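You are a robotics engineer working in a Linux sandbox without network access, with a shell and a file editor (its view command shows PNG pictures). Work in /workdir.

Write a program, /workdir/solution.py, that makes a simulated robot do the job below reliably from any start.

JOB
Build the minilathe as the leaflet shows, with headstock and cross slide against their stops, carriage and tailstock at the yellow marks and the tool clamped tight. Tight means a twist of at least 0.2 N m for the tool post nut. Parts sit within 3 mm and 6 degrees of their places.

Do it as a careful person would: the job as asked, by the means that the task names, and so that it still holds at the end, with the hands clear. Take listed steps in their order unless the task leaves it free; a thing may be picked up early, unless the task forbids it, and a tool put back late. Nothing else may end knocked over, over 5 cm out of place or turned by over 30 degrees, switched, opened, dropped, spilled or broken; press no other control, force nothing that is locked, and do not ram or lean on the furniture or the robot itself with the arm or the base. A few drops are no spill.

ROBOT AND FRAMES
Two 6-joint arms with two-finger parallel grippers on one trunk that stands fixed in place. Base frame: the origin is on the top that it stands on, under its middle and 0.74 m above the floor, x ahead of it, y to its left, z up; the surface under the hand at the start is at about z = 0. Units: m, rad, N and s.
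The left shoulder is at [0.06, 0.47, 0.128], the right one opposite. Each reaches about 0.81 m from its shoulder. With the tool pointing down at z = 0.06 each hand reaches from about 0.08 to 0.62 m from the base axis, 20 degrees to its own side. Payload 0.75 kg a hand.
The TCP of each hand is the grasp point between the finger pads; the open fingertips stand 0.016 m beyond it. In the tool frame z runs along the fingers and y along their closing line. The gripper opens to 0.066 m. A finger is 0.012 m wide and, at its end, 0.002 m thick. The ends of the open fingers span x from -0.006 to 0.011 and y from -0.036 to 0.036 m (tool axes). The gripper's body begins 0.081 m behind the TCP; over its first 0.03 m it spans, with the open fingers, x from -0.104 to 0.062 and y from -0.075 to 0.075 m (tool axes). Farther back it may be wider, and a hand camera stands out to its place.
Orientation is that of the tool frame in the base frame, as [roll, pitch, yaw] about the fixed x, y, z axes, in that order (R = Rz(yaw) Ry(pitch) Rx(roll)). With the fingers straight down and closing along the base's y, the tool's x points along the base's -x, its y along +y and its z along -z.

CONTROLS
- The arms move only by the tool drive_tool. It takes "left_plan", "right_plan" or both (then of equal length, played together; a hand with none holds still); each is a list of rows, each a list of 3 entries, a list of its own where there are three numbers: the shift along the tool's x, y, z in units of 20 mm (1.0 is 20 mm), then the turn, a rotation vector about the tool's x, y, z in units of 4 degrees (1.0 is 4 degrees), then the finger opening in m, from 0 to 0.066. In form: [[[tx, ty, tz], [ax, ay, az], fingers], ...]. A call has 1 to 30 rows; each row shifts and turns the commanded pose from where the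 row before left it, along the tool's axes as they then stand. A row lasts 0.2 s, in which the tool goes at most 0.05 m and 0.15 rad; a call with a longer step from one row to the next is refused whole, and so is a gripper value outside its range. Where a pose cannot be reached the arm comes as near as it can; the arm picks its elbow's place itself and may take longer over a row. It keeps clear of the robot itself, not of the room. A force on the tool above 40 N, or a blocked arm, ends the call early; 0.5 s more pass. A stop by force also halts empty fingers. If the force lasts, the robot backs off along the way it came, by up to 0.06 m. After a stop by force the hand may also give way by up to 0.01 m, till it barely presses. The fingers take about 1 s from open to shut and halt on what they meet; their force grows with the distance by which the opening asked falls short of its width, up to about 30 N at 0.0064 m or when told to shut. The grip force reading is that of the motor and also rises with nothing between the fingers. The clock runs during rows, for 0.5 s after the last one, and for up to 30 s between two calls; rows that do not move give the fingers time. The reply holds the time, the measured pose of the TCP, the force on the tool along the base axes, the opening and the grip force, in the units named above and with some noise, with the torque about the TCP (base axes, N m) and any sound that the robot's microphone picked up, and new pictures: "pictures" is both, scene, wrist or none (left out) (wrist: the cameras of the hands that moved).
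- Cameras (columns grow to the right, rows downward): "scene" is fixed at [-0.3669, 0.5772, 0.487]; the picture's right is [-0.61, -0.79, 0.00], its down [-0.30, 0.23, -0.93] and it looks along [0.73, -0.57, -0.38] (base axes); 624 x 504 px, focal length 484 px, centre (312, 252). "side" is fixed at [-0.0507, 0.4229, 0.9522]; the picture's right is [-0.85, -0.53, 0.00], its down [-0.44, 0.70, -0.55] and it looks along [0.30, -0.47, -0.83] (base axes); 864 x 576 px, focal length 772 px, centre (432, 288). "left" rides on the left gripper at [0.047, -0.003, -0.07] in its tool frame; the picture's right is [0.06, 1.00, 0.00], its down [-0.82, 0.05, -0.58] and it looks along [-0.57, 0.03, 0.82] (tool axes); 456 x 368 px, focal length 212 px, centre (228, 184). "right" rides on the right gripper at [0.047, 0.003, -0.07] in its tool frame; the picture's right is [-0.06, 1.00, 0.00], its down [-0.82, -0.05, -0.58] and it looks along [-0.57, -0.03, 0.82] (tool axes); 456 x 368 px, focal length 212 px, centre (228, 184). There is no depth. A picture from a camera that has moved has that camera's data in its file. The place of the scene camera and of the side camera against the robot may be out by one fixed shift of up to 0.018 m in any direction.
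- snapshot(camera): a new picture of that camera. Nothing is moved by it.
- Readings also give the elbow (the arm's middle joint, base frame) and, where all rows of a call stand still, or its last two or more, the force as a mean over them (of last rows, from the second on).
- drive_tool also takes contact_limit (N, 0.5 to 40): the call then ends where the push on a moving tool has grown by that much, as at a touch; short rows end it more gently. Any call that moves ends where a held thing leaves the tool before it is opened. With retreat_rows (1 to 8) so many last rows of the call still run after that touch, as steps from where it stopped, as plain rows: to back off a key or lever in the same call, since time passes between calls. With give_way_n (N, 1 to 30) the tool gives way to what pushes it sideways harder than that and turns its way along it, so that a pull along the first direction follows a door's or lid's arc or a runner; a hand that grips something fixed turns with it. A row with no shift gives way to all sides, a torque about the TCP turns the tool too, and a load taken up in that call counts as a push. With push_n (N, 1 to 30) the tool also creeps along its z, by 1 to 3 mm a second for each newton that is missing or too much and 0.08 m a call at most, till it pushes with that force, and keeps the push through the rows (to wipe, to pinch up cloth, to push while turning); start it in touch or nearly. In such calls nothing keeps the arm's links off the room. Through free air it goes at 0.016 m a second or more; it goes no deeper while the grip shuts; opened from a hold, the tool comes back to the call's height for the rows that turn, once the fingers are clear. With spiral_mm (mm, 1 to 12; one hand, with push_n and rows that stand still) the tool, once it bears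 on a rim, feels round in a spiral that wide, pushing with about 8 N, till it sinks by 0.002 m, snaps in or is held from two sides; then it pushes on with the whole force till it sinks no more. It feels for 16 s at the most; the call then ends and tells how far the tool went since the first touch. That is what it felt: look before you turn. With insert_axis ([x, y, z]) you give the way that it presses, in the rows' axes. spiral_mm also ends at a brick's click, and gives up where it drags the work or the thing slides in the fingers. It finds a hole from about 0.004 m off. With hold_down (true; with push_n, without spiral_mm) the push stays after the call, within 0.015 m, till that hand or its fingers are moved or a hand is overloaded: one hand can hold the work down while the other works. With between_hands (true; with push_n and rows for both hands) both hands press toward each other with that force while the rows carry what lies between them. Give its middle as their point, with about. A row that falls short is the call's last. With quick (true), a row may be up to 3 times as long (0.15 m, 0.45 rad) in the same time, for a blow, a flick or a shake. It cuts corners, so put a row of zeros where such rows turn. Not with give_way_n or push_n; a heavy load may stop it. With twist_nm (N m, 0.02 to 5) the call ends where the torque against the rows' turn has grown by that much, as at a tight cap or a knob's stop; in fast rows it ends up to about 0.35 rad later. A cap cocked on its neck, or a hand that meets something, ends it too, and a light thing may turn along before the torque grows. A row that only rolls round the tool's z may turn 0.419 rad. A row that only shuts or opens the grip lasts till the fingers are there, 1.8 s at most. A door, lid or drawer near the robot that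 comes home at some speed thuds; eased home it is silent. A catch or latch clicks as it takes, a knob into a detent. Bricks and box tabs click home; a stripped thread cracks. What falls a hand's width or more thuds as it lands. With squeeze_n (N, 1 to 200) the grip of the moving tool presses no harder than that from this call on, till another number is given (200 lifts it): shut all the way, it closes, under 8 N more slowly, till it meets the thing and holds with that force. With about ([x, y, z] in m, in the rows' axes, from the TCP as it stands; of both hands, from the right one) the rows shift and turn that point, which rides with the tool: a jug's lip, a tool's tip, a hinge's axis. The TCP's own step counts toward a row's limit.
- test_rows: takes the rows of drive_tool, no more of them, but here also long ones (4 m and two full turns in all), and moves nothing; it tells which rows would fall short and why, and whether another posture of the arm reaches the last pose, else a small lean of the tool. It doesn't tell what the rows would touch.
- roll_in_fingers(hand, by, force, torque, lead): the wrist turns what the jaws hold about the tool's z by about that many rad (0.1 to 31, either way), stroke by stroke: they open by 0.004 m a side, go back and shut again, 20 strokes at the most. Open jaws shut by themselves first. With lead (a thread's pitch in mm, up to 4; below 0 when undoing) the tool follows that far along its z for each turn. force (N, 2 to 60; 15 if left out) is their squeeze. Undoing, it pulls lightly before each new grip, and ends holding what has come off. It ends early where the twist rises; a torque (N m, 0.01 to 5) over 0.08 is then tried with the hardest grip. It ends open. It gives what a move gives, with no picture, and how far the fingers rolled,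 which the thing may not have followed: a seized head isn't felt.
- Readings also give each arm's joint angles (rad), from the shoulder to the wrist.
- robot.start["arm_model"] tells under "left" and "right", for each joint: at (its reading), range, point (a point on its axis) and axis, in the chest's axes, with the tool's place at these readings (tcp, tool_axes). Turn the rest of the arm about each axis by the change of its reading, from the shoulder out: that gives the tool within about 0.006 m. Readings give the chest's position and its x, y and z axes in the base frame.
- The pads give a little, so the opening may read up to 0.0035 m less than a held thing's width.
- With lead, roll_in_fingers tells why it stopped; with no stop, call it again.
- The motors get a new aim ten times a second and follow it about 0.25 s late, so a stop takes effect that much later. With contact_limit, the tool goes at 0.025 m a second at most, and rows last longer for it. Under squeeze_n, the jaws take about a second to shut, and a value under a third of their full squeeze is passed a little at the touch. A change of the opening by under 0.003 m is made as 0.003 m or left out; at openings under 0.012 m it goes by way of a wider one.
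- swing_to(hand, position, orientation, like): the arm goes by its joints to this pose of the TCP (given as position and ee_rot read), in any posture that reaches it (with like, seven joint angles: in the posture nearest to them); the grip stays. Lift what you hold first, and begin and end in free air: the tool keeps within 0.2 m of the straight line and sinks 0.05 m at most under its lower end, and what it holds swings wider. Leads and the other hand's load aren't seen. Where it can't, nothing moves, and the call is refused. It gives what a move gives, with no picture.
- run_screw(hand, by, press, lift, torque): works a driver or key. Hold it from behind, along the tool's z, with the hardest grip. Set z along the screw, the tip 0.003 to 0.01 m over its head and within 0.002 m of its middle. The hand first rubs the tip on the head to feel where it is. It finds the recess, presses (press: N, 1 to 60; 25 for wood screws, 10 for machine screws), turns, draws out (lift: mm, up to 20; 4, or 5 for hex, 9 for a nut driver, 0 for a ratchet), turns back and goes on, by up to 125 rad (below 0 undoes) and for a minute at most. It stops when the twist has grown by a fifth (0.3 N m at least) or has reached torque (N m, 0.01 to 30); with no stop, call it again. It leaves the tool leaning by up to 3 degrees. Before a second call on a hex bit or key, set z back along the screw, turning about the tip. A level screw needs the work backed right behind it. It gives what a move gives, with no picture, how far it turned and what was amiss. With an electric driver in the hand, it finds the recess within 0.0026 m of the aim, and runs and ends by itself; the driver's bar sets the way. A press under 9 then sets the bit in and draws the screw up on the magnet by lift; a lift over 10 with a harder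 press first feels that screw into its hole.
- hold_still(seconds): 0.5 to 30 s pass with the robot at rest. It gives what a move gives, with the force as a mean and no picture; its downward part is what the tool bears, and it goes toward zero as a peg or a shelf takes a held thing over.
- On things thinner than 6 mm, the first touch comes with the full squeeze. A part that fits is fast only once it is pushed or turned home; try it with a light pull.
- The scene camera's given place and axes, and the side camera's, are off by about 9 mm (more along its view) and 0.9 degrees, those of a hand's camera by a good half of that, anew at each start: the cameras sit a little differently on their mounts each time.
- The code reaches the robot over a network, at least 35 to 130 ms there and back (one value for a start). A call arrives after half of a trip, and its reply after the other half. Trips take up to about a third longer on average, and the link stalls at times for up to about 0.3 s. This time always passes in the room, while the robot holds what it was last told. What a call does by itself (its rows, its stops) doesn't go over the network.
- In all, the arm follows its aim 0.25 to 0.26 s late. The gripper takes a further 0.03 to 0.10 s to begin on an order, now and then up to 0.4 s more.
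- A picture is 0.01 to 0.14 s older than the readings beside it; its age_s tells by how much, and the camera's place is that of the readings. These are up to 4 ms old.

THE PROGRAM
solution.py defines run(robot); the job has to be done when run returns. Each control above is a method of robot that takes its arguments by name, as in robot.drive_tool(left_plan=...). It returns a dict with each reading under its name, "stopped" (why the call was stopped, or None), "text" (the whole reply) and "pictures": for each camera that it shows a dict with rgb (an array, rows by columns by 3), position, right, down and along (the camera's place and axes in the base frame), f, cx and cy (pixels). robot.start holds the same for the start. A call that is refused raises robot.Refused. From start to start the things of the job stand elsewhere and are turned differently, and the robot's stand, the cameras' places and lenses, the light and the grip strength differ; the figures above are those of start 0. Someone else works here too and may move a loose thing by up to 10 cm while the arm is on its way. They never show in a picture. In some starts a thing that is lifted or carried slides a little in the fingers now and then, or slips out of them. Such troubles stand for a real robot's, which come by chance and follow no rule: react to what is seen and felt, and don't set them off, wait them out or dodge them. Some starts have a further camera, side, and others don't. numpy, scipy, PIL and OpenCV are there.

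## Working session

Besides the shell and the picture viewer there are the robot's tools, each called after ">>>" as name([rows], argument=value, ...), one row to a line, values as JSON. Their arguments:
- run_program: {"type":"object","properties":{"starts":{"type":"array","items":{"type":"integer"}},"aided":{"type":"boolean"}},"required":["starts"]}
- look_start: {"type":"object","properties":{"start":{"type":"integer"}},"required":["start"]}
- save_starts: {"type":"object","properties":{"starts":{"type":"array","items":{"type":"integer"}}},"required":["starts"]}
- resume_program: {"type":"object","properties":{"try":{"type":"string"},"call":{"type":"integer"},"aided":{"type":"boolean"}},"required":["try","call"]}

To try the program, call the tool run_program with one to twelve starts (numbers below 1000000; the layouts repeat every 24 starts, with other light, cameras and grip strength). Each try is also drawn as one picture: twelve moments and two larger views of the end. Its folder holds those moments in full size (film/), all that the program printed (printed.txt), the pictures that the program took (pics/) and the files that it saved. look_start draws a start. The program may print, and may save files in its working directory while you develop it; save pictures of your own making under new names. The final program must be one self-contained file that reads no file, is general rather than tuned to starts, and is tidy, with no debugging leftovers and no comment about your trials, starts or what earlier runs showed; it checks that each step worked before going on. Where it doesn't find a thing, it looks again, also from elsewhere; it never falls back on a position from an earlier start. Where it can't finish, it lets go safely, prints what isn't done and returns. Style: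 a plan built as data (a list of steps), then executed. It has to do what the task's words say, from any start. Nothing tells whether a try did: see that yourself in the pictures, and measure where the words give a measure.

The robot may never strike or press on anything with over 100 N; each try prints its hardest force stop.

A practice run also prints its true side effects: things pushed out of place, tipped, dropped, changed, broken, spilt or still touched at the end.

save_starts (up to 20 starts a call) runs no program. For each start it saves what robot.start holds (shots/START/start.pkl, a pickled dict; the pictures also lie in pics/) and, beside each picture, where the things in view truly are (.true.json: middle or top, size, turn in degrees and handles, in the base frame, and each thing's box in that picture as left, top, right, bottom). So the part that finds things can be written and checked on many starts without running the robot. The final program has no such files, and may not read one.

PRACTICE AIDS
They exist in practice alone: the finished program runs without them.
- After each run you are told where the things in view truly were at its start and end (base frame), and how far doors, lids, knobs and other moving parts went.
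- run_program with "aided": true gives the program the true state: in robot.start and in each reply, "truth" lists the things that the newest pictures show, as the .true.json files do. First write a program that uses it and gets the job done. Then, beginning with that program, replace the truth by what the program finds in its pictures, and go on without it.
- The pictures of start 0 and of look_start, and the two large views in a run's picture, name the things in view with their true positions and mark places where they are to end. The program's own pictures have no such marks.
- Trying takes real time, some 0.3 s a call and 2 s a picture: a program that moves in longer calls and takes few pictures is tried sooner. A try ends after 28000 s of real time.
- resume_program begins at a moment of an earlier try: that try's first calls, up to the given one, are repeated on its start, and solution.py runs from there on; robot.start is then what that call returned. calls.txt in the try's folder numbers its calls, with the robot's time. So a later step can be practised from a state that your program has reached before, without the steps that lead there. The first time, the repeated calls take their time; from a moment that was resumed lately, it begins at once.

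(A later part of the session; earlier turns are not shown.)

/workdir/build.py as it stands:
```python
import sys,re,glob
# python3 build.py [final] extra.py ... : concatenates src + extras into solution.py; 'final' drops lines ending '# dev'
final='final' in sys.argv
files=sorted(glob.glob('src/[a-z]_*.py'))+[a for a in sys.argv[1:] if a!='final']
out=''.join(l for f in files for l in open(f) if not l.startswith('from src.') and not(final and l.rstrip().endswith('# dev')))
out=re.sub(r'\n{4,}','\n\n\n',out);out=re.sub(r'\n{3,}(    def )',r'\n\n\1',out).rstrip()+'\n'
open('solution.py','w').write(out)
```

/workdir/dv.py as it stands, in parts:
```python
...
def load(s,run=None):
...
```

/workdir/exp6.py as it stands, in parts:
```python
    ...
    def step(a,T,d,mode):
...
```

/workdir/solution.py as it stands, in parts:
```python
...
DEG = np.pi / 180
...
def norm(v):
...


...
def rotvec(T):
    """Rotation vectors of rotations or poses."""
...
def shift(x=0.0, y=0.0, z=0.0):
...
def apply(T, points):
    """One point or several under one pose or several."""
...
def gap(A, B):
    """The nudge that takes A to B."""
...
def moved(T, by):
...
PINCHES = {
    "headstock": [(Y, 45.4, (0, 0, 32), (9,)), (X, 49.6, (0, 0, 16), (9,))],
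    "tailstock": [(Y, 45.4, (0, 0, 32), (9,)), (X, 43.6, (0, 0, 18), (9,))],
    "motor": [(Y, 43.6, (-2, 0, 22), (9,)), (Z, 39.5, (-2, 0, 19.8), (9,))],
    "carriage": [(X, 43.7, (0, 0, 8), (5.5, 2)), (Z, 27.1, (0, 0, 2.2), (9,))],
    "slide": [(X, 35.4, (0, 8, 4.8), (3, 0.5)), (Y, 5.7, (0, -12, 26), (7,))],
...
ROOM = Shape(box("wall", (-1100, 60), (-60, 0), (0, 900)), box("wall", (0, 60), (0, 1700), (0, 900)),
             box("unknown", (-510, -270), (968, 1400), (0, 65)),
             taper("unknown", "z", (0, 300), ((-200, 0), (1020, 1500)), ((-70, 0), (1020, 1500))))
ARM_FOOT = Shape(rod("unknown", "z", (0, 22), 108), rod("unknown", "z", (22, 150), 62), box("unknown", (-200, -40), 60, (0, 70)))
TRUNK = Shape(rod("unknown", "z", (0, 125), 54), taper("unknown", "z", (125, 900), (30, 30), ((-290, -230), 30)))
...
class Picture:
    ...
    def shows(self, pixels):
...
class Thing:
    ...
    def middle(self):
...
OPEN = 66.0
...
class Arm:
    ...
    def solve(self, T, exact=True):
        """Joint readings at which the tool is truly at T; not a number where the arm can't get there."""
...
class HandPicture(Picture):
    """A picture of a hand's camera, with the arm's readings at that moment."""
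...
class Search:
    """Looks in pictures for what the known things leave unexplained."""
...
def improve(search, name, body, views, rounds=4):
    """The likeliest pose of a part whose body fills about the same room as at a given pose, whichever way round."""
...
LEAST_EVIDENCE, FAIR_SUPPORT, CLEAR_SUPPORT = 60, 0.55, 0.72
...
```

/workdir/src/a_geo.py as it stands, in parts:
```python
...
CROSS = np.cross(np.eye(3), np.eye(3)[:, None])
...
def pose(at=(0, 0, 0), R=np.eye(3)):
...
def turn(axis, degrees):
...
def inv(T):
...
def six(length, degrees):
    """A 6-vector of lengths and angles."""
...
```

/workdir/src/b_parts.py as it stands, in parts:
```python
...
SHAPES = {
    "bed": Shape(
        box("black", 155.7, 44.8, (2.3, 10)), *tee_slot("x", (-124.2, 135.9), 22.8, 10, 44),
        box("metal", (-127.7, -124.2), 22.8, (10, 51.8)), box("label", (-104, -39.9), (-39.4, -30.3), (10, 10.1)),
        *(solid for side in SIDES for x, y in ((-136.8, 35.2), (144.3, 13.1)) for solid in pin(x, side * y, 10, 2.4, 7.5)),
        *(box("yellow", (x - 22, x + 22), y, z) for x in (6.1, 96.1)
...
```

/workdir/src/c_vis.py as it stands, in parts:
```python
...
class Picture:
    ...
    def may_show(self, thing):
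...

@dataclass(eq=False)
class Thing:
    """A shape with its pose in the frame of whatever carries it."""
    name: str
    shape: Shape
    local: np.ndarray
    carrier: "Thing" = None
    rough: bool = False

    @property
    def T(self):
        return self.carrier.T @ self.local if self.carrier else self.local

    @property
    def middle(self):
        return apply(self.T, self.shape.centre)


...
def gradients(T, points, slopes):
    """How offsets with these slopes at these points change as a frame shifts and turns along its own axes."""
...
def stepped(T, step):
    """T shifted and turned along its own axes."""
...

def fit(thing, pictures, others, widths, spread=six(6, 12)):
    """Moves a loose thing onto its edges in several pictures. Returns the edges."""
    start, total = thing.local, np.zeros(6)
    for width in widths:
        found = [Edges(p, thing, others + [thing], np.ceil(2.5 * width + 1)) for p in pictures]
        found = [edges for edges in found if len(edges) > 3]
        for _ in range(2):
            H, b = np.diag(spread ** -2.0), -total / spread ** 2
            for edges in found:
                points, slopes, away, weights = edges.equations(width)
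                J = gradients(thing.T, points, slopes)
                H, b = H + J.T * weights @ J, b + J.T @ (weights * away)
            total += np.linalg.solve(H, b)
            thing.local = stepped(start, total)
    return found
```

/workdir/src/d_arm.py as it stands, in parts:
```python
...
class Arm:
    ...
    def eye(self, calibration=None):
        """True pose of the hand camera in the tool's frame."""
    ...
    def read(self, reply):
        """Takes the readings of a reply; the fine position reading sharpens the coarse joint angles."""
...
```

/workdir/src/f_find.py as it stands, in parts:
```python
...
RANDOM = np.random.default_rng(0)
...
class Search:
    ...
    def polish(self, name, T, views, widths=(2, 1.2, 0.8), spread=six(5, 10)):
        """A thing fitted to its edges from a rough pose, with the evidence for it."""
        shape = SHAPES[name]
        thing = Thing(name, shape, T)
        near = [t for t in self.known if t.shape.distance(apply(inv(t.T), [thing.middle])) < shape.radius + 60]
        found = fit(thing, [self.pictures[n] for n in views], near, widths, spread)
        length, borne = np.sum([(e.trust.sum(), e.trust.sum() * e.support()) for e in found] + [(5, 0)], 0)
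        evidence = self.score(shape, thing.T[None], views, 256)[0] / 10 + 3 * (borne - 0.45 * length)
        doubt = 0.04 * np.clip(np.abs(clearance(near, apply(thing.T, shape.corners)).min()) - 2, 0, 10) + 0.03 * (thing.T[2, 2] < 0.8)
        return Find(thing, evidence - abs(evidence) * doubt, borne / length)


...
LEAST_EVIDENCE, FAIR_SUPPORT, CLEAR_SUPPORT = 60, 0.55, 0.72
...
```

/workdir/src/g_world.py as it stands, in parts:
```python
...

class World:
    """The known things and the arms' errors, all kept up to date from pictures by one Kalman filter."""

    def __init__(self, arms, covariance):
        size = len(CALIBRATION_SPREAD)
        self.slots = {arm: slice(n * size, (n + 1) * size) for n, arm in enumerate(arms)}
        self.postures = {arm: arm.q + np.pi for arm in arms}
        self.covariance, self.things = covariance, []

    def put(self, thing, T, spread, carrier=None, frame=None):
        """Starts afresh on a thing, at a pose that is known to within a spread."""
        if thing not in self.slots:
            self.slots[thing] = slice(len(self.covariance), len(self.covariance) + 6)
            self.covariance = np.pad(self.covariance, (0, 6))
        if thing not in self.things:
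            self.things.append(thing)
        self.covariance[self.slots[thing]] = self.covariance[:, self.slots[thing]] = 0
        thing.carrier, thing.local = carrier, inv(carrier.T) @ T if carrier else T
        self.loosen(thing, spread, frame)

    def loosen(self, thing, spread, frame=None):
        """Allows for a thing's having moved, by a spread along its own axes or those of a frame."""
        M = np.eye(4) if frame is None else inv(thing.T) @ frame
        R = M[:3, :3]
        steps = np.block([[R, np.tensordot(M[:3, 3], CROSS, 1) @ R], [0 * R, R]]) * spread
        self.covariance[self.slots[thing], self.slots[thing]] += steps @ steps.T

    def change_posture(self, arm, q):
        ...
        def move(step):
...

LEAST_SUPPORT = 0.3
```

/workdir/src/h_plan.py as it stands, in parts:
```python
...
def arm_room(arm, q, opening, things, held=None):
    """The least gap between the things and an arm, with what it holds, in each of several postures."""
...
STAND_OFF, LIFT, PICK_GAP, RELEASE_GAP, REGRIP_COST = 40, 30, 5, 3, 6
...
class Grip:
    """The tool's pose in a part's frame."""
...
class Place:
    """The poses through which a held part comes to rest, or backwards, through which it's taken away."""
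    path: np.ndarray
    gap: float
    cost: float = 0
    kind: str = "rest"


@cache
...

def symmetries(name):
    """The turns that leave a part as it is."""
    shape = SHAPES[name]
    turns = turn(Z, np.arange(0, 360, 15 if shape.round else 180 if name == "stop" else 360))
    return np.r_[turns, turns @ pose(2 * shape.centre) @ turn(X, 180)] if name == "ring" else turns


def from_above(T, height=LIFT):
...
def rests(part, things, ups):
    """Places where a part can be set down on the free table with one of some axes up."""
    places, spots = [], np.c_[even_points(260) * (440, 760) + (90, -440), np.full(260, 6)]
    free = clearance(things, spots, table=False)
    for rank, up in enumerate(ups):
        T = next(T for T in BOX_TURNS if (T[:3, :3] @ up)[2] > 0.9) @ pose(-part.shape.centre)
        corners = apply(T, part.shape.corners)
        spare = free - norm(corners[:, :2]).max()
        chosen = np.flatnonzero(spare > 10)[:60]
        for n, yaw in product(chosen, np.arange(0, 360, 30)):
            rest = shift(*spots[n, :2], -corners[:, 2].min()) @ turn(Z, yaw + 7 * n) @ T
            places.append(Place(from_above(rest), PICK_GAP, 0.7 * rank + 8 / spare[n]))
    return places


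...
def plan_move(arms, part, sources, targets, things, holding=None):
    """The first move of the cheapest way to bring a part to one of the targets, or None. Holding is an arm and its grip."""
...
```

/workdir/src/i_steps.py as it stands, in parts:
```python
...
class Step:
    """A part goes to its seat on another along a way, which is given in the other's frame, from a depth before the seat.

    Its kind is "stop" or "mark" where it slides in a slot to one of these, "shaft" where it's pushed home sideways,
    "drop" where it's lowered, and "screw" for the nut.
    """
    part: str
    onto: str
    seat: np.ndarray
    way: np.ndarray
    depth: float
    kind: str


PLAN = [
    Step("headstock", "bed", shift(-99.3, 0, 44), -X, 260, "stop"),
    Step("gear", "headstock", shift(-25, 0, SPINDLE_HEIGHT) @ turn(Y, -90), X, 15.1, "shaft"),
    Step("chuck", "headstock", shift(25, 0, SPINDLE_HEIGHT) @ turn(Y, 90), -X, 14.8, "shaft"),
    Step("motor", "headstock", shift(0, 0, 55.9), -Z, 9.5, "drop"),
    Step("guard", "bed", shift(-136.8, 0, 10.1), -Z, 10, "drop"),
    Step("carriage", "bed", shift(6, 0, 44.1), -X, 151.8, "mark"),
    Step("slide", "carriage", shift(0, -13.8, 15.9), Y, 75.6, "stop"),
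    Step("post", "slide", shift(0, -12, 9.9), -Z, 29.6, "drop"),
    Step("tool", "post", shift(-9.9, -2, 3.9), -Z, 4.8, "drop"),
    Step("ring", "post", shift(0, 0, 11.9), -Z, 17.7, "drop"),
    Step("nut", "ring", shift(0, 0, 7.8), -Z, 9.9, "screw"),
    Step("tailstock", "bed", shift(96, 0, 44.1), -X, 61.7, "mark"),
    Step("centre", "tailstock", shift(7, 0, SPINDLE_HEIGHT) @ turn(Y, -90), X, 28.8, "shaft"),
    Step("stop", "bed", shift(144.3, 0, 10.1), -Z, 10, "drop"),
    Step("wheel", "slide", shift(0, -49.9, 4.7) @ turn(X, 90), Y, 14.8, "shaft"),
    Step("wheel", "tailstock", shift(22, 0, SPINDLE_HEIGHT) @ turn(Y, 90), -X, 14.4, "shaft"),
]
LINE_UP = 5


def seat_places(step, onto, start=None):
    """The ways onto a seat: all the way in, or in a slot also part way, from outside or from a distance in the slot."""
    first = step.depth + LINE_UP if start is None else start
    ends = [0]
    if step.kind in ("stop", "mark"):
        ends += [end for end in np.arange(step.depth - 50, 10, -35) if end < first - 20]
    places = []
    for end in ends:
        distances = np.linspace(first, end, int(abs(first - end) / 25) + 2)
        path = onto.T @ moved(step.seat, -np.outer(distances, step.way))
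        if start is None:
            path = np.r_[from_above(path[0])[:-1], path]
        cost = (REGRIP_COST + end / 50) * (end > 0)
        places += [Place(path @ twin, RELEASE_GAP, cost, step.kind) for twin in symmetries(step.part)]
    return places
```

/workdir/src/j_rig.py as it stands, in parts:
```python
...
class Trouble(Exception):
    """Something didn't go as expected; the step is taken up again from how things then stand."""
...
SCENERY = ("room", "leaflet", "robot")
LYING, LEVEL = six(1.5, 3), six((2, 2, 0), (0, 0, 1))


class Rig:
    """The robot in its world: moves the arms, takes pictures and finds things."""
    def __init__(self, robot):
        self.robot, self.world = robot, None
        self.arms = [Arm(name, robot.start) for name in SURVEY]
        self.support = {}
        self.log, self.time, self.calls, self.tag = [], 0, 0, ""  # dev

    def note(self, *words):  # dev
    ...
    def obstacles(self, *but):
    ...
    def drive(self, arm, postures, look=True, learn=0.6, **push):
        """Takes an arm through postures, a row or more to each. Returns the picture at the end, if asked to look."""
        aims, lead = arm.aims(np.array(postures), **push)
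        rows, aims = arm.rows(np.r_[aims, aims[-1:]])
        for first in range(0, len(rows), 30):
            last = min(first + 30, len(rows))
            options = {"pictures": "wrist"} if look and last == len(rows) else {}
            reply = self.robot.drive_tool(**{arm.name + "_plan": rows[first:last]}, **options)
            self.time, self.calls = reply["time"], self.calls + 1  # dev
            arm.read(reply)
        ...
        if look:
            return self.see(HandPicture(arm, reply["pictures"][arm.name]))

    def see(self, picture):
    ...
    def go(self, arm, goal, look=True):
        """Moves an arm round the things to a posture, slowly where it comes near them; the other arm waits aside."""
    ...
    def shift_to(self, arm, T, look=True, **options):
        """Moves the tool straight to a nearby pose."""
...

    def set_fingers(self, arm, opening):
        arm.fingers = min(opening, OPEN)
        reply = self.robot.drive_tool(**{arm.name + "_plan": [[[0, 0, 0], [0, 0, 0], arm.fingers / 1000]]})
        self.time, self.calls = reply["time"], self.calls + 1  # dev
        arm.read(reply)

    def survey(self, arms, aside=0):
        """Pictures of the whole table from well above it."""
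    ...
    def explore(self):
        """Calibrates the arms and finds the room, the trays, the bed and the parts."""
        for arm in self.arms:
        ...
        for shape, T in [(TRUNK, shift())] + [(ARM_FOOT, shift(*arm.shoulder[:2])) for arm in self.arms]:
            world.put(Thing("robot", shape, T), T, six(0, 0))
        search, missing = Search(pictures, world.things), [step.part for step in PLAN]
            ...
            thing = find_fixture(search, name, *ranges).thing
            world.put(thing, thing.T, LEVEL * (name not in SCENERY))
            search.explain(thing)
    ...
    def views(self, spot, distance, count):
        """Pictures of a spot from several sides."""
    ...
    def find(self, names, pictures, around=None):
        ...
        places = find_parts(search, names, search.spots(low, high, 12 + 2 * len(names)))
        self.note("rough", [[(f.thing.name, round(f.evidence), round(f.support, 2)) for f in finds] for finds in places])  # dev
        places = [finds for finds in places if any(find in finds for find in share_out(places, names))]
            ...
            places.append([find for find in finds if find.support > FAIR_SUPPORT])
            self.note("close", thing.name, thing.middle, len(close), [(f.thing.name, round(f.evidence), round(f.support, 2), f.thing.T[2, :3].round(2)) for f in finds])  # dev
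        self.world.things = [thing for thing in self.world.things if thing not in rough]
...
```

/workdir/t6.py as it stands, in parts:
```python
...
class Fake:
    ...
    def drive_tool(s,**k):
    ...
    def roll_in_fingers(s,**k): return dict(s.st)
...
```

View /workdir/start0/pics/000_side.png

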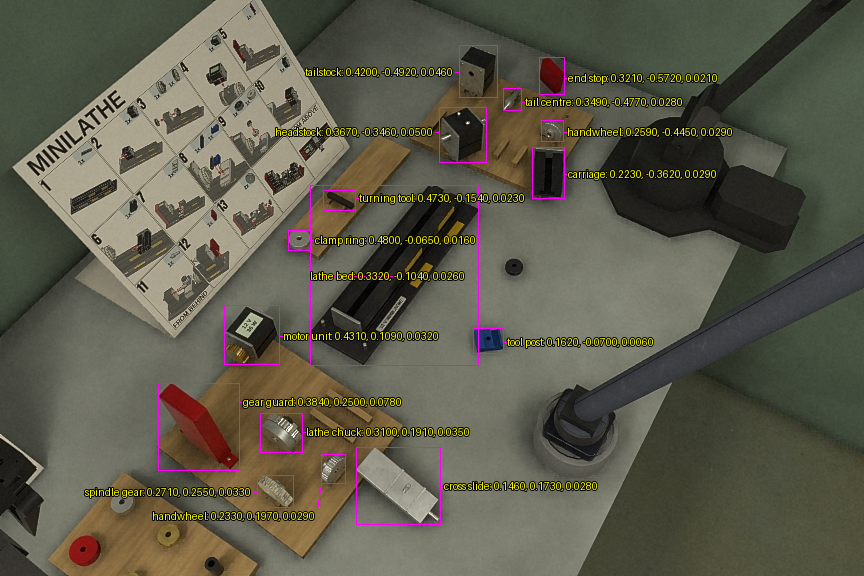

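```bash
cd /workdir && cp -r src old/src4 && python3 - <<'EOF'
import re
def sub(f,a,b,n=1):
    s=open(f).read(); assert s.count(a)>=1,(f,a); open(f,'w').write(s.replace(a,b) if n==0 else s.replace(a,b,n))
# play of a thing: 6x6 matrix of one-sigma steps
sub('src/c_vis.py','''    rough: bool = False

    @property
    def T(self):''','''    rough: bool = False
    play: np.ndarray = None

    @property
    def T(self):''')
sub('src/c_vis.py','''    """A shape with its pose in the frame of whatever carries it."""''','''    """A shape with its pose in the frame of whatever carries it. Its play holds the steps by which it may easily move."""''')
sub('src/c_vis.py','''def fit(thing, pictures, others, widths, spread=six(6, 12)):
    """Moves a loose thing onto its edges in several pictures. Returns the edges."""''','''def fit(thing, pictures, others, widths, play):
    """Moves a thing within a play onto its edges in several pictures. Returns the edges."""''')
sub('src/c_vis.py','''            H, b = np.diag(spread ** -2.0), -total / spread ** 2
''','''            H, b = np.eye(6), -total
''')
sub('src/c_vis.py','''                J = gradients(thing.T, points, slopes)
''','''                J = gradients(thing.T, points, slopes) @ play
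''')
sub('src/c_vis.py','''            thing.local = stepped(start, total)''','''            thing.local = stepped(start, play @ total)''')
sub('src/f_find.py','near, widths, spread)','near, widths, np.diag(spread))')
sub('src/g_world.py','''    def put(self, thing, T, spread, carrier=None, frame=None):
        """Starts afresh on a thing, at a pose that is known to within a spread."""''','''    def put(self, thing, T, play, carrier=None):
        """Starts afresh on a thing, at a pose that is known to within its play."""''')
sub('src/g_world.py','''        thing.carrier, thing.local = carrier, inv(carrier.T) @ T if carrier else T
        self.loosen(thing, spread, frame)

    def loosen(self, thing, spread, frame=None):
        """Allows for a thing's having moved, by a spread along its own axes or those of a frame."""
        M = np.eye(4) if frame is None else inv(thing.T) @ frame
        R = M[:3, :3]
        steps = np.block([[R, np.tensordot(M[:3, 3], CROSS, 1) @ R], [0 * R, R]]) * spread
        self.covariance[self.slots[thing], self.slots[thing]] += steps @ steps.T
''','''        thing.carrier, thing.local, thing.play = carrier, inv(carrier.T) @ T if carrier else T, play
        self.loosen(thing, 1)

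    def loosen(self, thing, share):
        """Allows for a thing's having moved by a share of its play."""
        self.covariance[self.slots[thing], self.slots[thing]] += share ** 2 * thing.play @ thing.play.T

    def follow(self, picture, thing, support):
        """Looks about for a thing that a picture doesn't bear out well. Returns whether it has found it nearby."""
        start, best = thing.local, None
        others = [t for t in self.things if t is not thing and picture.may_show(t)]
        for size in np.linspace(0, 4, 14):
            thing.local = stepped(start, thing.play @ RANDOM.normal(size=6) * size)
            for edges in fit(thing, [picture], others, (6, 3, 1.5, 0.8), 3 * thing.play):
                if edges.trust.sum() > 8 and edges.support() > max(support + 0.08, FAIR_SUPPORT):
                    best, support = thing.local, edges.support() - 0.07
        thing.local = start if best is None else best
        if best is not None:
            self.put(thing, thing.T, thing.play, thing.carrier)
        return best is not None
''')
sub('src/g_world.py','''class World:''','''LEAST_SUPPORT = 0.3


def play(spread, frame=np.eye(4)):
    """The play of a thing that may move by a spread along the axes of a frame, which is given in its own."""
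    R = frame[:3, :3]
    return np.block([[R, np.tensordot(frame[:3, 3], CROSS, 1) @ R], [0 * R, R]]) * spread


FIXED, LEVEL, LYING = play(six(0, 0)), play(six((2, 2, 0), (0, 0, 1))), play(six(1.5, 3))


class World:''')
sub('src/g_world.py','''


LEAST_SUPPORT = 0.3
''','''

LEAST_SUPPORT = 0.3
''')
s=open('src/g_world.py').read(); i=s.rindex('LEAST_SUPPORT = 0.3'); open('src/g_world.py','w').write(s[:i].rstrip()+'\n')
sub('src/j_rig.py','LYING, LEVEL = six(1.5, 3), six((2, 2, 0), (0, 0, 1))\n','')
sub('src/j_rig.py','six(0, 0))','FIXED)',0)
sub('src/j_rig.py','LEVEL * (name not in SCENERY)','FIXED if name in SCENERY else LEVEL')
sub('src/j_rig.py','round(f.support, 2)','round(float(f.support), 2)',0)
sub('src/j_rig.py',', f.thing.T[2, :3].round(2))',')')
sub('src/h_plan.py','''    shape = SHAPES[name]
    turns = turn(Z, np.arange(0, 360, 15 if shape.round else 180 if name == "stop" else 360))
    return np.r_[turns, turns @ pose(2 * shape.centre) @ turn(X, 180)] if name == "ring" else turns
''','''    shape = SHAPES[name]
    turns = turn(Z, np.arange(0, 360, 15 if shape.round else 180 if name == "stop" else 360))
    return np.r_[turns, turns @ pose(2 * shape.centre) @ turn(X, 180)] if flips and name == "ring" else turns
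''')
sub('src/h_plan.py','def symmetries(name):','def symmetries(name, flips=False):')
sub('src/i_steps.py','@dataclass\nclass Step','@dataclass(eq=False)\nclass Step')
EOF
tail -5 src/g_world.py; grep -n "LEAST_SUPPORT" src/*.py
```

```text
            if all(support[e.thing] > LEAST_SUPPORT for e in first):
                self.covariance = (covariance + covariance.T) / 2
                return support
            first = [e for e in first if support[e.thing] > LEAST_SUPPORT]
            move(zero)
src/g_world.py:6:LEAST_SUPPORT = 0.3
src/g_world.py:115:            if all(support[e.thing] > LEAST_SUPPORT for e in first):
src/g_world.py:118:            first = [e for e in first if support[e.thing] > LEAST_SUPPORT]
```

```bash
cd /workdir && cat runs/011_start0/calls.txt | tail -5 | cut -c1-300; head -3 runs/015_start7/calls.txt | cut -c1-300; tail -2 runs/015_start7/calls.txt | cut -c1-200; ls runs/015_start7 runs/015_start7/pics | head -30; du -sh runs; df -h . | tail -1; ls /tmp/*.pkl | head -50 | tr '\n' ' '
```

```text
166 255.9 s drive_tool
167 257.1 s drive_tool
168 259.3 s drive_tool
169 260.9 s drive_tool
170 261.6 s drive_tool
1 0.8 s swing_to
2 2.6 s drive_tool
3 3.4 s swing_to
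63 328.7 s drive_tool
64 333.4 s drive_tool
runs/015_start7:
calls.txt
film
film.png
log.pkl
pics
printed.txt
solution.py

runs/015_start7/pics:
000_left.json
000_left.png
000_right.json
000_right.png
000_scene.json
000_scene.png
000_side.json
000_side.png
005_right.json
005_right.png
007_right.json
007_right.png
009_right.json
009_right.png
010_right.json
010_right.png
012_right.json
012_right.png
013_right.json
013_right.png
562M	runs
/dev/vda        252G  3.3G   78G   5% /
/tmp/dbg0.pkl /tmp/dbg1.pkl /tmp/dbg10.pkl /tmp/dbg13.pkl /tmp/dbg17.pkl /tmp/dbg2.pkl /tmp/dbg3.pkl /tmp/dbg4.pkl /tmp/dbg5.pkl /tmp/dbg6.pkl /tmp/dbg7.pkl /tmp/dbg8.pkl /tmp/found0.pkl /tmp/found1.pkl /tmp/found10.pkl /tmp/found13.pkl /tmp/found17.pkl /tmp/found2.pkl /tmp/found3.pkl /tmp/found4.pkl /tmp/found5.pkl /tmp/found6.pkl /tmp/found7.pkl /tmp/found8.pkl /tmp/prep0.pkl /tmp/prep1.pkl /tmp/prep10.pkl /tmp/prep13.pkl /tmp/prep17.pkl /tmp/prep2.pkl /tmp/prep3.pkl /tmp/prep4.pkl /tmp/prep5.pkl /tmp/prep6.pkl /tmp/prep7.pkl /tmp/prep8.pkl /tmp/w0.pkl /tmp/w1.pkl /tmp/w10.pkl /tmp/w13.pkl /tmp/w17.pkl /tmp/w2.pkl /tmp/w3.pkl /tmp/w4.pkl /tmp/w5.pkl /tmp/w6.pkl /tmp/w7.pkl /tmp/w8.pkl 
```

```bash
cd /workdir && python3 - <<'EOF'
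def sub(f,a,b,n=1):
    s=open(f).read(); assert s.count(a)>=1,(f,a); open(f,'w').write(s.replace(a,b) if n==0 else s.replace(a,b,n))
sub('src/i_steps.py','''    depth: float
    kind: str

''','''    depth: float
    kind: str

    @property
    def slides(self):
        return self.kind in ("stop", "mark")

    @property
    def lead(self):
        """The point of the part that enters first."""
        return self.way * (SHAPES[self.part].solids[0].corners @ self.way).max() * self.slides

    @property
    def play(self):
        return play(six(0.35 + 1.4 * np.abs(self.way @ self.seat[:3, :3]), 0.7))

    def pose_at(self, part, onto, short=0.0):
        """The part's pose a distance short of its seat, turned as near to its present pose as its symmetry allows."""
        twins = onto.T @ moved(self.seat, -short * self.way) @ symmetries(self.part)
        T = twins[norm(gap(twins, part.T)[:, 3:]).argmin()]
        return T @ turn(Z, rotvec(inv(T) @ part.T)[2] / DEG * part.shape.round)

    def errors(self, part, onto):
        """How far a part is short of its seat, its leading point off to the side, and by what angle it's turned."""
        seat, way = self.pose_at(part, onto), onto.T[:3, :3] @ self.way
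        off = apply(part.T, self.lead) - apply(seat, self.lead)
        return -off @ way, off - (off @ way) * way, norm(gap(seat, part.T)[3:])

    def has_entered(self, part, onto):
        short, aside, angle = self.errors(part, onto)
        return -40 < short < self.depth - 1.5 and norm(aside) < 4 and angle < 12 * DEG

''')
sub('src/i_steps.py','if step.kind in ("stop", "mark"):','if step.slides:')
sub('src/j_rig.py','''    def set_fingers(self, arm, opening):
        arm.fingers = min(opening, OPEN)
        reply = self.robot.drive_tool(**{arm.name + "_plan": [[[0, 0, 0], [0, 0, 0], arm.fingers / 1000]]})
        self.time, self.calls = reply["time"], self.calls + 1  # dev
        arm.read(reply)
''','''    def set_fingers(self, arm, opening):
        arm.fingers = min(opening, OPEN)
        reply = self.robot.drive_tool(**{arm.name + "_plan": [[[0, 0, 0], [0, 0, 0], arm.fingers / 1000]]})
        self.time, self.calls = reply["time"], self.calls + 1  # dev
        arm.read(reply)
        if reply["stopped"]: self.note("STOP fingers", reply["stopped"])  # dev
''')
sub('src/j_rig.py','''            return self.see(HandPicture(arm, reply["pictures"][arm.name]))
''','''            self.picture = HandPicture(arm, reply["pictures"][arm.name])
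            return self.see(self.picture)
''')
sub('src/j_rig.py','''        self.support = {}
''','''        self.picture, self.support = None, {}
''')
EOF
cat > src/k_build.py <<'EOF'
from src.j_rig import *  # dev


# ---------------------------------------------------------------- building

PLACED_WITHIN, PLACED_ANGLE = 1.6, 4 * DEG
HOVER, NUT_TORQUE, NUT_PITCH = 0.4, 0.35, 1.0
TRIES = 9


class Lost(Trouble):
    """A thing isn't seen where it should be."""

    def __init__(self, thing):
        super().__init__(f"the {thing.name} isn't where it was")
        self.thing = thing


class Builder(Rig):
    """Works through the plan, each time from how things are seen to stand."""

    def __init__(self, robot):
        super().__init__(robot)
        self.parts, self.tight = {}, False

    def named(self, name):
        return next(thing for thing in self.world.things if thing.name == name)

    def part_for(self, step):
        """The thing that a step mounts; it's looked for again if it hasn't been found yet."""
        if step not in self.parts:
            free = [thing for thing in self.world.things if thing.name == step.part and thing not in self.parts.values()]
            free = free or self.find([step.part], self.survey(self.arms, RANDOM.uniform(-12, 4)))
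            if not free:
                raise Trouble(f"no {step.part} is to be seen")
            self.parts[step] = min(free, key=lambda thing: norm(thing.middle - apply(self.named(step.onto).T, step.seat[:3, 3])))
        return self.parts[step]

    def is_done(self, step):
        part = self.parts.get(step)
        if not part or getattr(part.carrier, "name", None) != step.onto:
            return False
        short, aside, angle = step.errors(part, part.carrier)
        return np.hypot(short, norm(aside)) < PLACED_WITHIN and angle < PLACED_ANGLE and (self.tight or step.kind != "screw")

    def expect(self, *things):
        """Makes sure that the last picture bears out those of some things that it shows."""
        for thing in things:
            support = self.support.get(thing, 1)
            if support < FAIR_SUPPORT:
                before = thing.T  # dev
                if self.world.follow(self.picture, thing, support):
                    self.see(self.picture)
                    self.note("  followed", thing.name, round(support, 2), round(self.support.get(thing, 0), 2), gap(before, thing.T) / six(1, 1))  # dev
                elif support < 0.42:
                    raise Lost(thing)

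    def stir(self, thing, share):
        """Allows for a touch having moved a thing and all that carries it."""
        while isinstance(thing, Thing):
            self.world.loosen(thing, share if thing.carrier else share / 4)
            thing = thing.carrier

    def find_again(self, thing):
        """Looks for a lost thing where it was, then round about, then on the whole table."""
        spot = thing.middle
        thing.rough, thing.carrier, thing.local = True, None, thing.T
        pictures = self.views(spot, 40 + thing.shape.radius, 3)
        find = improve(Search(pictures, self.obstacles(thing)), thing.name, thing.T @ pose(thing.shape.body), list(range(len(pictures))))
        self.note("  again", thing.name, round(find.evidence), round(find.support, 2), gap(thing.T, find.thing.T) / six(1, 1))  # dev
        found = [find.thing] if find.support > FAIR_SUPPORT and find.evidence > LEAST_EVIDENCE else []
        if not found:
            wider = self.views(spot * (1, 1, 0), 210, 4)
            self.world.things.remove(thing)
            found = (self.find([thing.name], pictures + wider, spot)
                     or self.find([thing.name], self.survey(self.arms, RANDOM.uniform(-12, 4))))
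            self.world.things = [other for other in self.world.things if other not in found]
        thing.rough = False
        if found:
            self.world.put(thing, found[0].T, LYING)
        else:
            self.parts = {step: part for step, part in self.parts.items() if part is not thing}

    def take(self, move, part):
        """Grips a part, watching it on the way there."""
        arm, grip = move.arm, move.grip
        part.local, part.play = part.local @ inv(part.T) @ move.source.path[-1], part.play
        self.world.put(part, part.T, part.play, part.carrier)

        def hand(back):
            return part.T @ grip.T @ shift(0, 0, -back)

        arm.fingers = min(grip.width + 2 * move.source.gap, OPEN)
        self.tag = "take " + part.name  # dev
        self.go(arm, arm.solve(hand(STAND_OFF)))
        self.expect(part)
        self.note("  standoff", arm.name, gap(hand(STAND_OFF), arm.tool()) / six(1, 1), round(self.support.get(part, -1), 2))  # dev
        for back in (22, 9, 3, 0, 0, 0):
            self.stir(part, 0.1)
            self.shift_to(arm, hand(back))
            self.expect(part)
            off = gap(np.eye(4), inv(hand(back)) @ arm.tool())
            if back == 0 and norm(off[:3]) < 1.0:
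                break
        if norm(off[:3]) > 3.5:
            self.shift_to(arm, arm.tool() @ shift(0, 0, -STAND_OFF))
            raise Trouble(f"the fingers don't get round the {part.name}")
        self.set_fingers(arm, 0)
        self.note("  gripped", off / six(1, 1), round(self.support.get(part, -1), 2), "width", round(arm.width, 1), grip.width)  # dev
        if not -3.5 < arm.width - grip.width < 2:
            self.set_fingers(arm, grip.width + 2 * move.source.gap)
            self.shift_to(arm, arm.tool() @ shift(0, 0, -STAND_OFF))
            raise Lost(part)
        off = gap(np.eye(4), inv(grip.T) @ inv(part.T) @ arm.tool()) * (1, 0, 1, 0, 1, 0)
        held = stepped(grip.T, off)
        self.world.put(part, arm.tool() @ inv(held), play(six((1.2, 0.3, 1.2), (1.5, 3, 1.5)), held), arm)
        arm.empty_trim = arm.trim

    def carry(self, arm, T, **options):
        """Moves the held part straight to a nearby pose."""
        part = self.held(arm)
        return self.shift_to(arm, T @ inv(arm.eye() @ part.local), **options)

    def lift(self, arm):
        part = self.held(arm)
        start = part.T
        for height in (LIFT / 3, LIFT):
            self.world.loosen(part, 0.7)
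            self.carry(arm, moved(start, height * Z))
            self.expect(part)
        self.note("  lifted", gap(moved(start, height * Z), part.T) / six(1, 1), round(self.support.get(part, -1), 2), "trim", (arm.trim - arm.empty_trim) / DEG)  # dev

    def bring(self, arm, T):
        """Takes the held part round the things to a pose."""
        part = self.held(arm)
        before = part.local  # dev
        self.world.loosen(part, 0.3)
        self.go(arm, arm.solve(T @ inv(arm.eye() @ part.local)))
        self.expect(part)
        self.note("  brought", gap(T, part.T) / six(1, 1), round(self.support.get(part, -1), 2), "slip", gap(before, part.local) / six(1, 1))  # dev

    def let_go(self, arm, T, part_play, carrier=None):
        """Releases the held part, which is to stay at a pose, draws the hand back and sees that it has."""
        part, width = self.held(arm), arm.width
        self.drive(arm, [arm.q], look=False, learn=0)
        self.world.put(part, T, part_play, carrier)
        postures = arm.solve(arm.tool() @ pose(np.outer((0, 0.3, 0.6, 1), -STAND_OFF * Z)))
        gaps = [gap for gap in (8, 5) if arm_room(arm, postures, min(width + 2 * gap, OPEN), self.obstacles(part)).min() > 2]
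        self.set_fingers(arm, width + 2 * max(gaps + [RELEASE_GAP]))
        arm.trim = arm.empty_trim
        self.draw_back(arm, part)

    def draw_back(self, arm, part):
        start = arm.tool()
        for back in (12, STAND_OFF):
            self.stir(part, 0.4)
            self.shift_to(arm, start @ shift(0, 0, -back))
        self.expect(part)

    def set_down(self, move):
        arm, rest = move.arm, move.target.path[-1]
        part = self.held(arm)
        self.tag = "set down " + part.name  # dev
        self.bring(arm, move.target.path[0])
        for height in (14, 5):
            self.carry(arm, moved(rest, height * Z))
        for _ in range(4):
            before = part.T[2, 3]
            self.carry(arm, moved(rest, (before - rest[2, 3] - 2.5) * Z), learn=0)
            if part.T[2, 3] > before - 1 or part.T[2, 3] < rest[2, 3] - 2:
                break
        self.note("  down", gap(rest, part.T) / six(1, 1))  # dev
        self.let_go(arm, part.T, LYING)
        self.note("  lies", gap(rest, part.T) / six(1, 1), round(self.support.get(part, -1), 2))  # dev

    def line_up(self, arm, step, onto, bias):
        """Holds the part exactly before the place where it enters."""
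        part = self.held(arm)
        for short in (LINE_UP, 3, 1.5, 1.5, 1.5):
            self.carry(arm, moved(step.pose_at(part, onto, step.depth + short), bias))
            self.expect(part, onto)
            now, aside, angle = step.errors(part, onto)
            self.note("    line", round(now - step.depth, 1), aside - bias, round(angle / DEG, 1), round(self.support.get(part, -1), 2), round(self.support.get(onto, -1), 2))  # dev
            if short < 2 and norm(aside - bias) < 0.5 and angle < 1 * DEG:
                break

    def push_in(self, arm, step, onto, end, bias):
        """Moves the part on along its way till it's a distance short of its seat. Returns whether it got there."""
        part, stalls = self.held(arm), 0
        way, origin = onto.T[:3, :3] @ step.way, onto.T
        across = np.linalg.svd(way[None])[2][1:]
        circle = np.array([(np.cos(a), np.sin(a)) for a in np.arange(7) * 60 * DEG] + [(0, 0)]) @ across
        firm = step.kind != "mark" and end == 0
        while stalls < 5 and norm(gap(origin, onto.T)[:3]) < 15:
            left = step.errors(part, onto)[0] - end
            if abs(left) < (0.4 if firm else 0.7 if end == 0 else 6) or (firm and left < 0.9 and stalls):
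                return True
            inside = max(step.depth - left - end, 0)
            stride = np.clip(left + 0.8 * firm, -8, min(3.5 + inside, 40) if not stalls else 2)
            tool = moved(step.pose_at(part, onto, left + end - stride), bias) @ inv(arm.eye() @ part.local)
            self.stir(onto, 0.5)
            self.world.loosen(part, 0.15)
            if stalls:
                postures = arm.solve(moved(tool, circle * (0.5 + 0.3 * stalls)))
                self.drive(arm, postures, learn=0, push=way * np.sign(stride) * (stalls + 0.5), about=apply(inv(tool) @ part.T, step.lead))
            else:
                self.shift_to(arm, tool, learn=0)
            self.expect(part, onto)
            now, aside, angle = step.errors(part, onto)
            stalls = stalls + 1 if (left + end - now) / stride < 0.25 else 0
            self.note("    push", round(stride, 1), "->", round(now, 1), aside, round(angle / DEG, 1), stalls, "onto", gap(origin, onto.T)[:3], round(self.support.get(part, -1), 2), round(self.support.get(onto, -1), 2))  # dev
        return False

    def mount(self, move, step, onto):
        """Puts the held part onto its seat, or as far toward it as the move goes."""
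        arm, end = move.arm, move.target.short
        part, bias = self.held(arm), HOVER * Z * step.slides
        self.tag = "mount " + part.name  # dev
        if not step.has_entered(part, onto):
            self.bring(arm, move.target.path[0])
            self.expect(onto)
            self.carry(arm, moved(step.pose_at(part, onto, step.depth + LINE_UP), LIFT / 3 * Z))
            self.expect(part, onto)
        if step.kind == "screw":
            end = step.depth - 2.5
        for attempt in range(3):
            if not step.has_entered(part, onto):
                self.line_up(arm, step, onto, bias)
            if self.push_in(arm, step, onto, end, bias) or step.has_entered(part, onto):
                break
            bias = bias + RANDOM.normal(size=3) * 0.4
        else:
            self.carry(arm, step.pose_at(part, onto, step.depth + LINE_UP))
            raise Trouble(f"the {part.name} doesn't enter")
        short = step.errors(part, onto)[0]
        if step.kind == "screw":
            self.screw(arm, step, onto)
        else:
            self.let_go(arm, step.pose_at(part, onto, short), step.play, onto)
        now, aside, angle = step.errors(part, onto)  # dev
        self.note("  released", round(now, 1), aside, round(angle / DEG, 1), round(self.support.get(part, -1), 2))  # dev

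    def screw(self, arm, step, onto):
        """Turns the held nut down till it's tight."""
        nut = self.held(arm)
        for _ in range(4):
            reply = self.robot.roll_in_fingers(hand=arm.name, by=31, force=20, torque=NUT_TORQUE, lead=NUT_PITCH)
            self.time, self.calls = reply["time"], self.calls + 1  # dev
            self.note("  roll", {k: v for k, v in reply.items() if k not in ("text", "pictures", "truth") and not k.startswith(("left", "right", "chest"))}, reply["text"][-500:])  # dev
            arm.read(reply)
            if reply["stopped"]:
                break
        self.tight = True
        arm.aim, arm.anchored, arm.fingers, arm.trim = arm.q, False, min(arm.width, OPEN), arm.empty_trim
        self.world.put(nut, step.pose_at(nut, onto), step.play, onto)
        self.draw_back(arm, nut)

    def choose(self, step, part, onto):
        """The next move for a step, with the grip that the part is held in, if it is."""
        arm = part.carrier if isinstance(part.carrier, Arm) else None
        if step.has_entered(part, onto):
            sources = [Place(part.T[None] @ twin, PICK_GAP, 0, "slot") for twin in symmetries(part.name)]
            targets = seat_places(step, onto, step.errors(part, onto)[0])
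        else:
            sources = [Place(from_above(part.T @ twin), PICK_GAP) for twin in symmetries(part.name, flips=True)]
            targets = seat_places(step, onto)
        holding = arm and (arm, Grip(inv(part.T) @ arm.tool(), arm.width))
        move = plan_move(self.arms, part, sources, targets, self.obstacles(part), holding)
        if not move:
            raise Trouble(f"the {part.name} can't be reached")
        self.note(" plan", part.name, move.arm.name, "cost", round(move.cost, 1), move.target.kind, move.target.short, "w", round(move.grip.width), "tilt", *(round(np.degrees(np.arccos(-(p.path[-1] @ move.grip.T)[2, 2]))) for p in (move.source, move.target)))  # dev
        return move

    def advance(self, step):
        """Brings a step's part one move nearer to its seat."""
        part, onto = self.part_for(step), self.named(step.onto)
        if not isinstance(part.carrier, Arm):
            move = self.choose(step, part, onto)
            self.take(move, part)
            if move.source.kind != "slot":
                self.lift(move.arm)
        move = self.choose(step, part, onto)
        self.set_down(move) if move.target.kind == "rest" else self.mount(move, step, onto)

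    def recover(self, trouble):
        """Finds again what has left the fingers or isn't where it was."""
        for arm in self.arms:
            part = self.held(arm)
            if part and arm.width < 3:
                self.world.put(part, moved(part.T, -(part.middle[2] - 15) * Z), LYING)
                self.find_again(part)
        if isinstance(trouble, Lost) and trouble.thing.name in PINCHES and not any(map(self.held, self.arms)):
            self.find_again(trouble.thing)

    def build(self):
        """Does the first step that isn't done, again and again. Returns those that are left."""
        tries, trouble = dict.fromkeys(PLAN, 0), None
        while step := next((step for step in PLAN if not self.is_done(step) and tries[step] < TRIES), None):
            self.checkpoint(step)  # dev
            tries[step] += 1
            try:
                self.recover(trouble)
                trouble = None
                self.advance(step)
            except Trouble as error:
                print(f"{step.part}: {error}")
                trouble = error
            if tries[step] >= TRIES and not self.is_done(step):
                break
        return [step for step in PLAN if not self.is_done(step)]
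EOF
python3 - <<'EOF'
def sub(f,a,b,n=1):
    s=open(f).read(); assert s.count(a)>=1,(f,a); open(f,'w').write(s.replace(a,b) if n==0 else s.replace(a,b,n))
sub('/workdir/src/h_plan.py','''    kind: str = "rest"
''','''    kind: str = "rest"
    short: float = 0
''')
sub('/workdir/src/i_steps.py','RELEASE_GAP, cost, step.kind)','RELEASE_GAP, cost, step.kind, end)')
sub('/workdir/src/k_build.py','''        part.local, part.play = part.local @ inv(part.T) @ move.source.path[-1], part.play
        self.world.put(part, part.T, part.play, part.carrier)
''','''        self.world.put(part, move.source.path[-1], part.play, part.carrier)
''')
EOF
cat > devrun.py <<'EOF'

import glob, traceback, os
_note=Rig.note
def _checkpoint(self,step):
    state={k:v for k,v in self.__dict__.items() if k not in('robot','log','picture','parts')}
    state['parts']={PLAN.index(s):p for s,p in self.parts.items()}
    class P(pickle.Pickler):
        def persistent_id(self,o):
            if isinstance(o,Shape):
                return next((k for k,v in SHAPES.items() if v is o),None) or {id(ROOM):'ROOM',id(TRUNK):'TRUNK',id(ARM_FOOT):'ARM_FOOT'}[id(o)]
            if isinstance(o,type) and o.__name__ in('Arm','Thing','World'): return 'class '+o.__name__
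    with open(f'ck{self.calls}.pkl','wb') as f: P(f).dump(state)
    self.note('STEP',step.part)
    _save(self)
def _save(self):
    with open('log.pkl','ab') as f:
        for n,e in enumerate(self.log):
            if e: pickle.dump(dict(e,n=n,white={a.name:getattr(a,'white',None) for a in self.arms}),f); self.log[n]=None
Builder.checkpoint=_checkpoint
def load_checkpoint(rig,f):
    class U(pickle.Unpickler):
        def persistent_load(self,k): return SHAPES[k] if k in SHAPES else globals()[k.replace('class ','')]
    state=U(open(f,'rb')).load()
    state['parts']={PLAN[i]:p for i,p in state['parts'].items()}
    rig.__dict__.update(state)
def run(robot):
    rig=Builder(robot)
    pickle.dump({k:v for k,v in robot.start.items() if k!='pictures'},open('start.pkl','wb'))
    try:
        if robot.start['time']>1: load_checkpoint(rig,open('/workdir/resume.txt').read().strip())
        else: rig.explore()
        left=rig.build()
        rig.note('LEFT',[s.part for s in left])
        for s,p in rig.parts.items():
            short,aside,angle=s.errors(p,rig.named(s.onto)); print(s.part,round(short,1),aside,round(angle/DEG,1))
    except Exception: traceback.print_exc()
    _save(rig)
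    rig.note('cpu',time.process_time())
EOF
python3 build.py devrun.py && python3 -c "import ast;ast.parse(open('solution.py').read())" && python3 -m pyflakes solution.py 2>/dev/null | head
```

```text
(no output)
```

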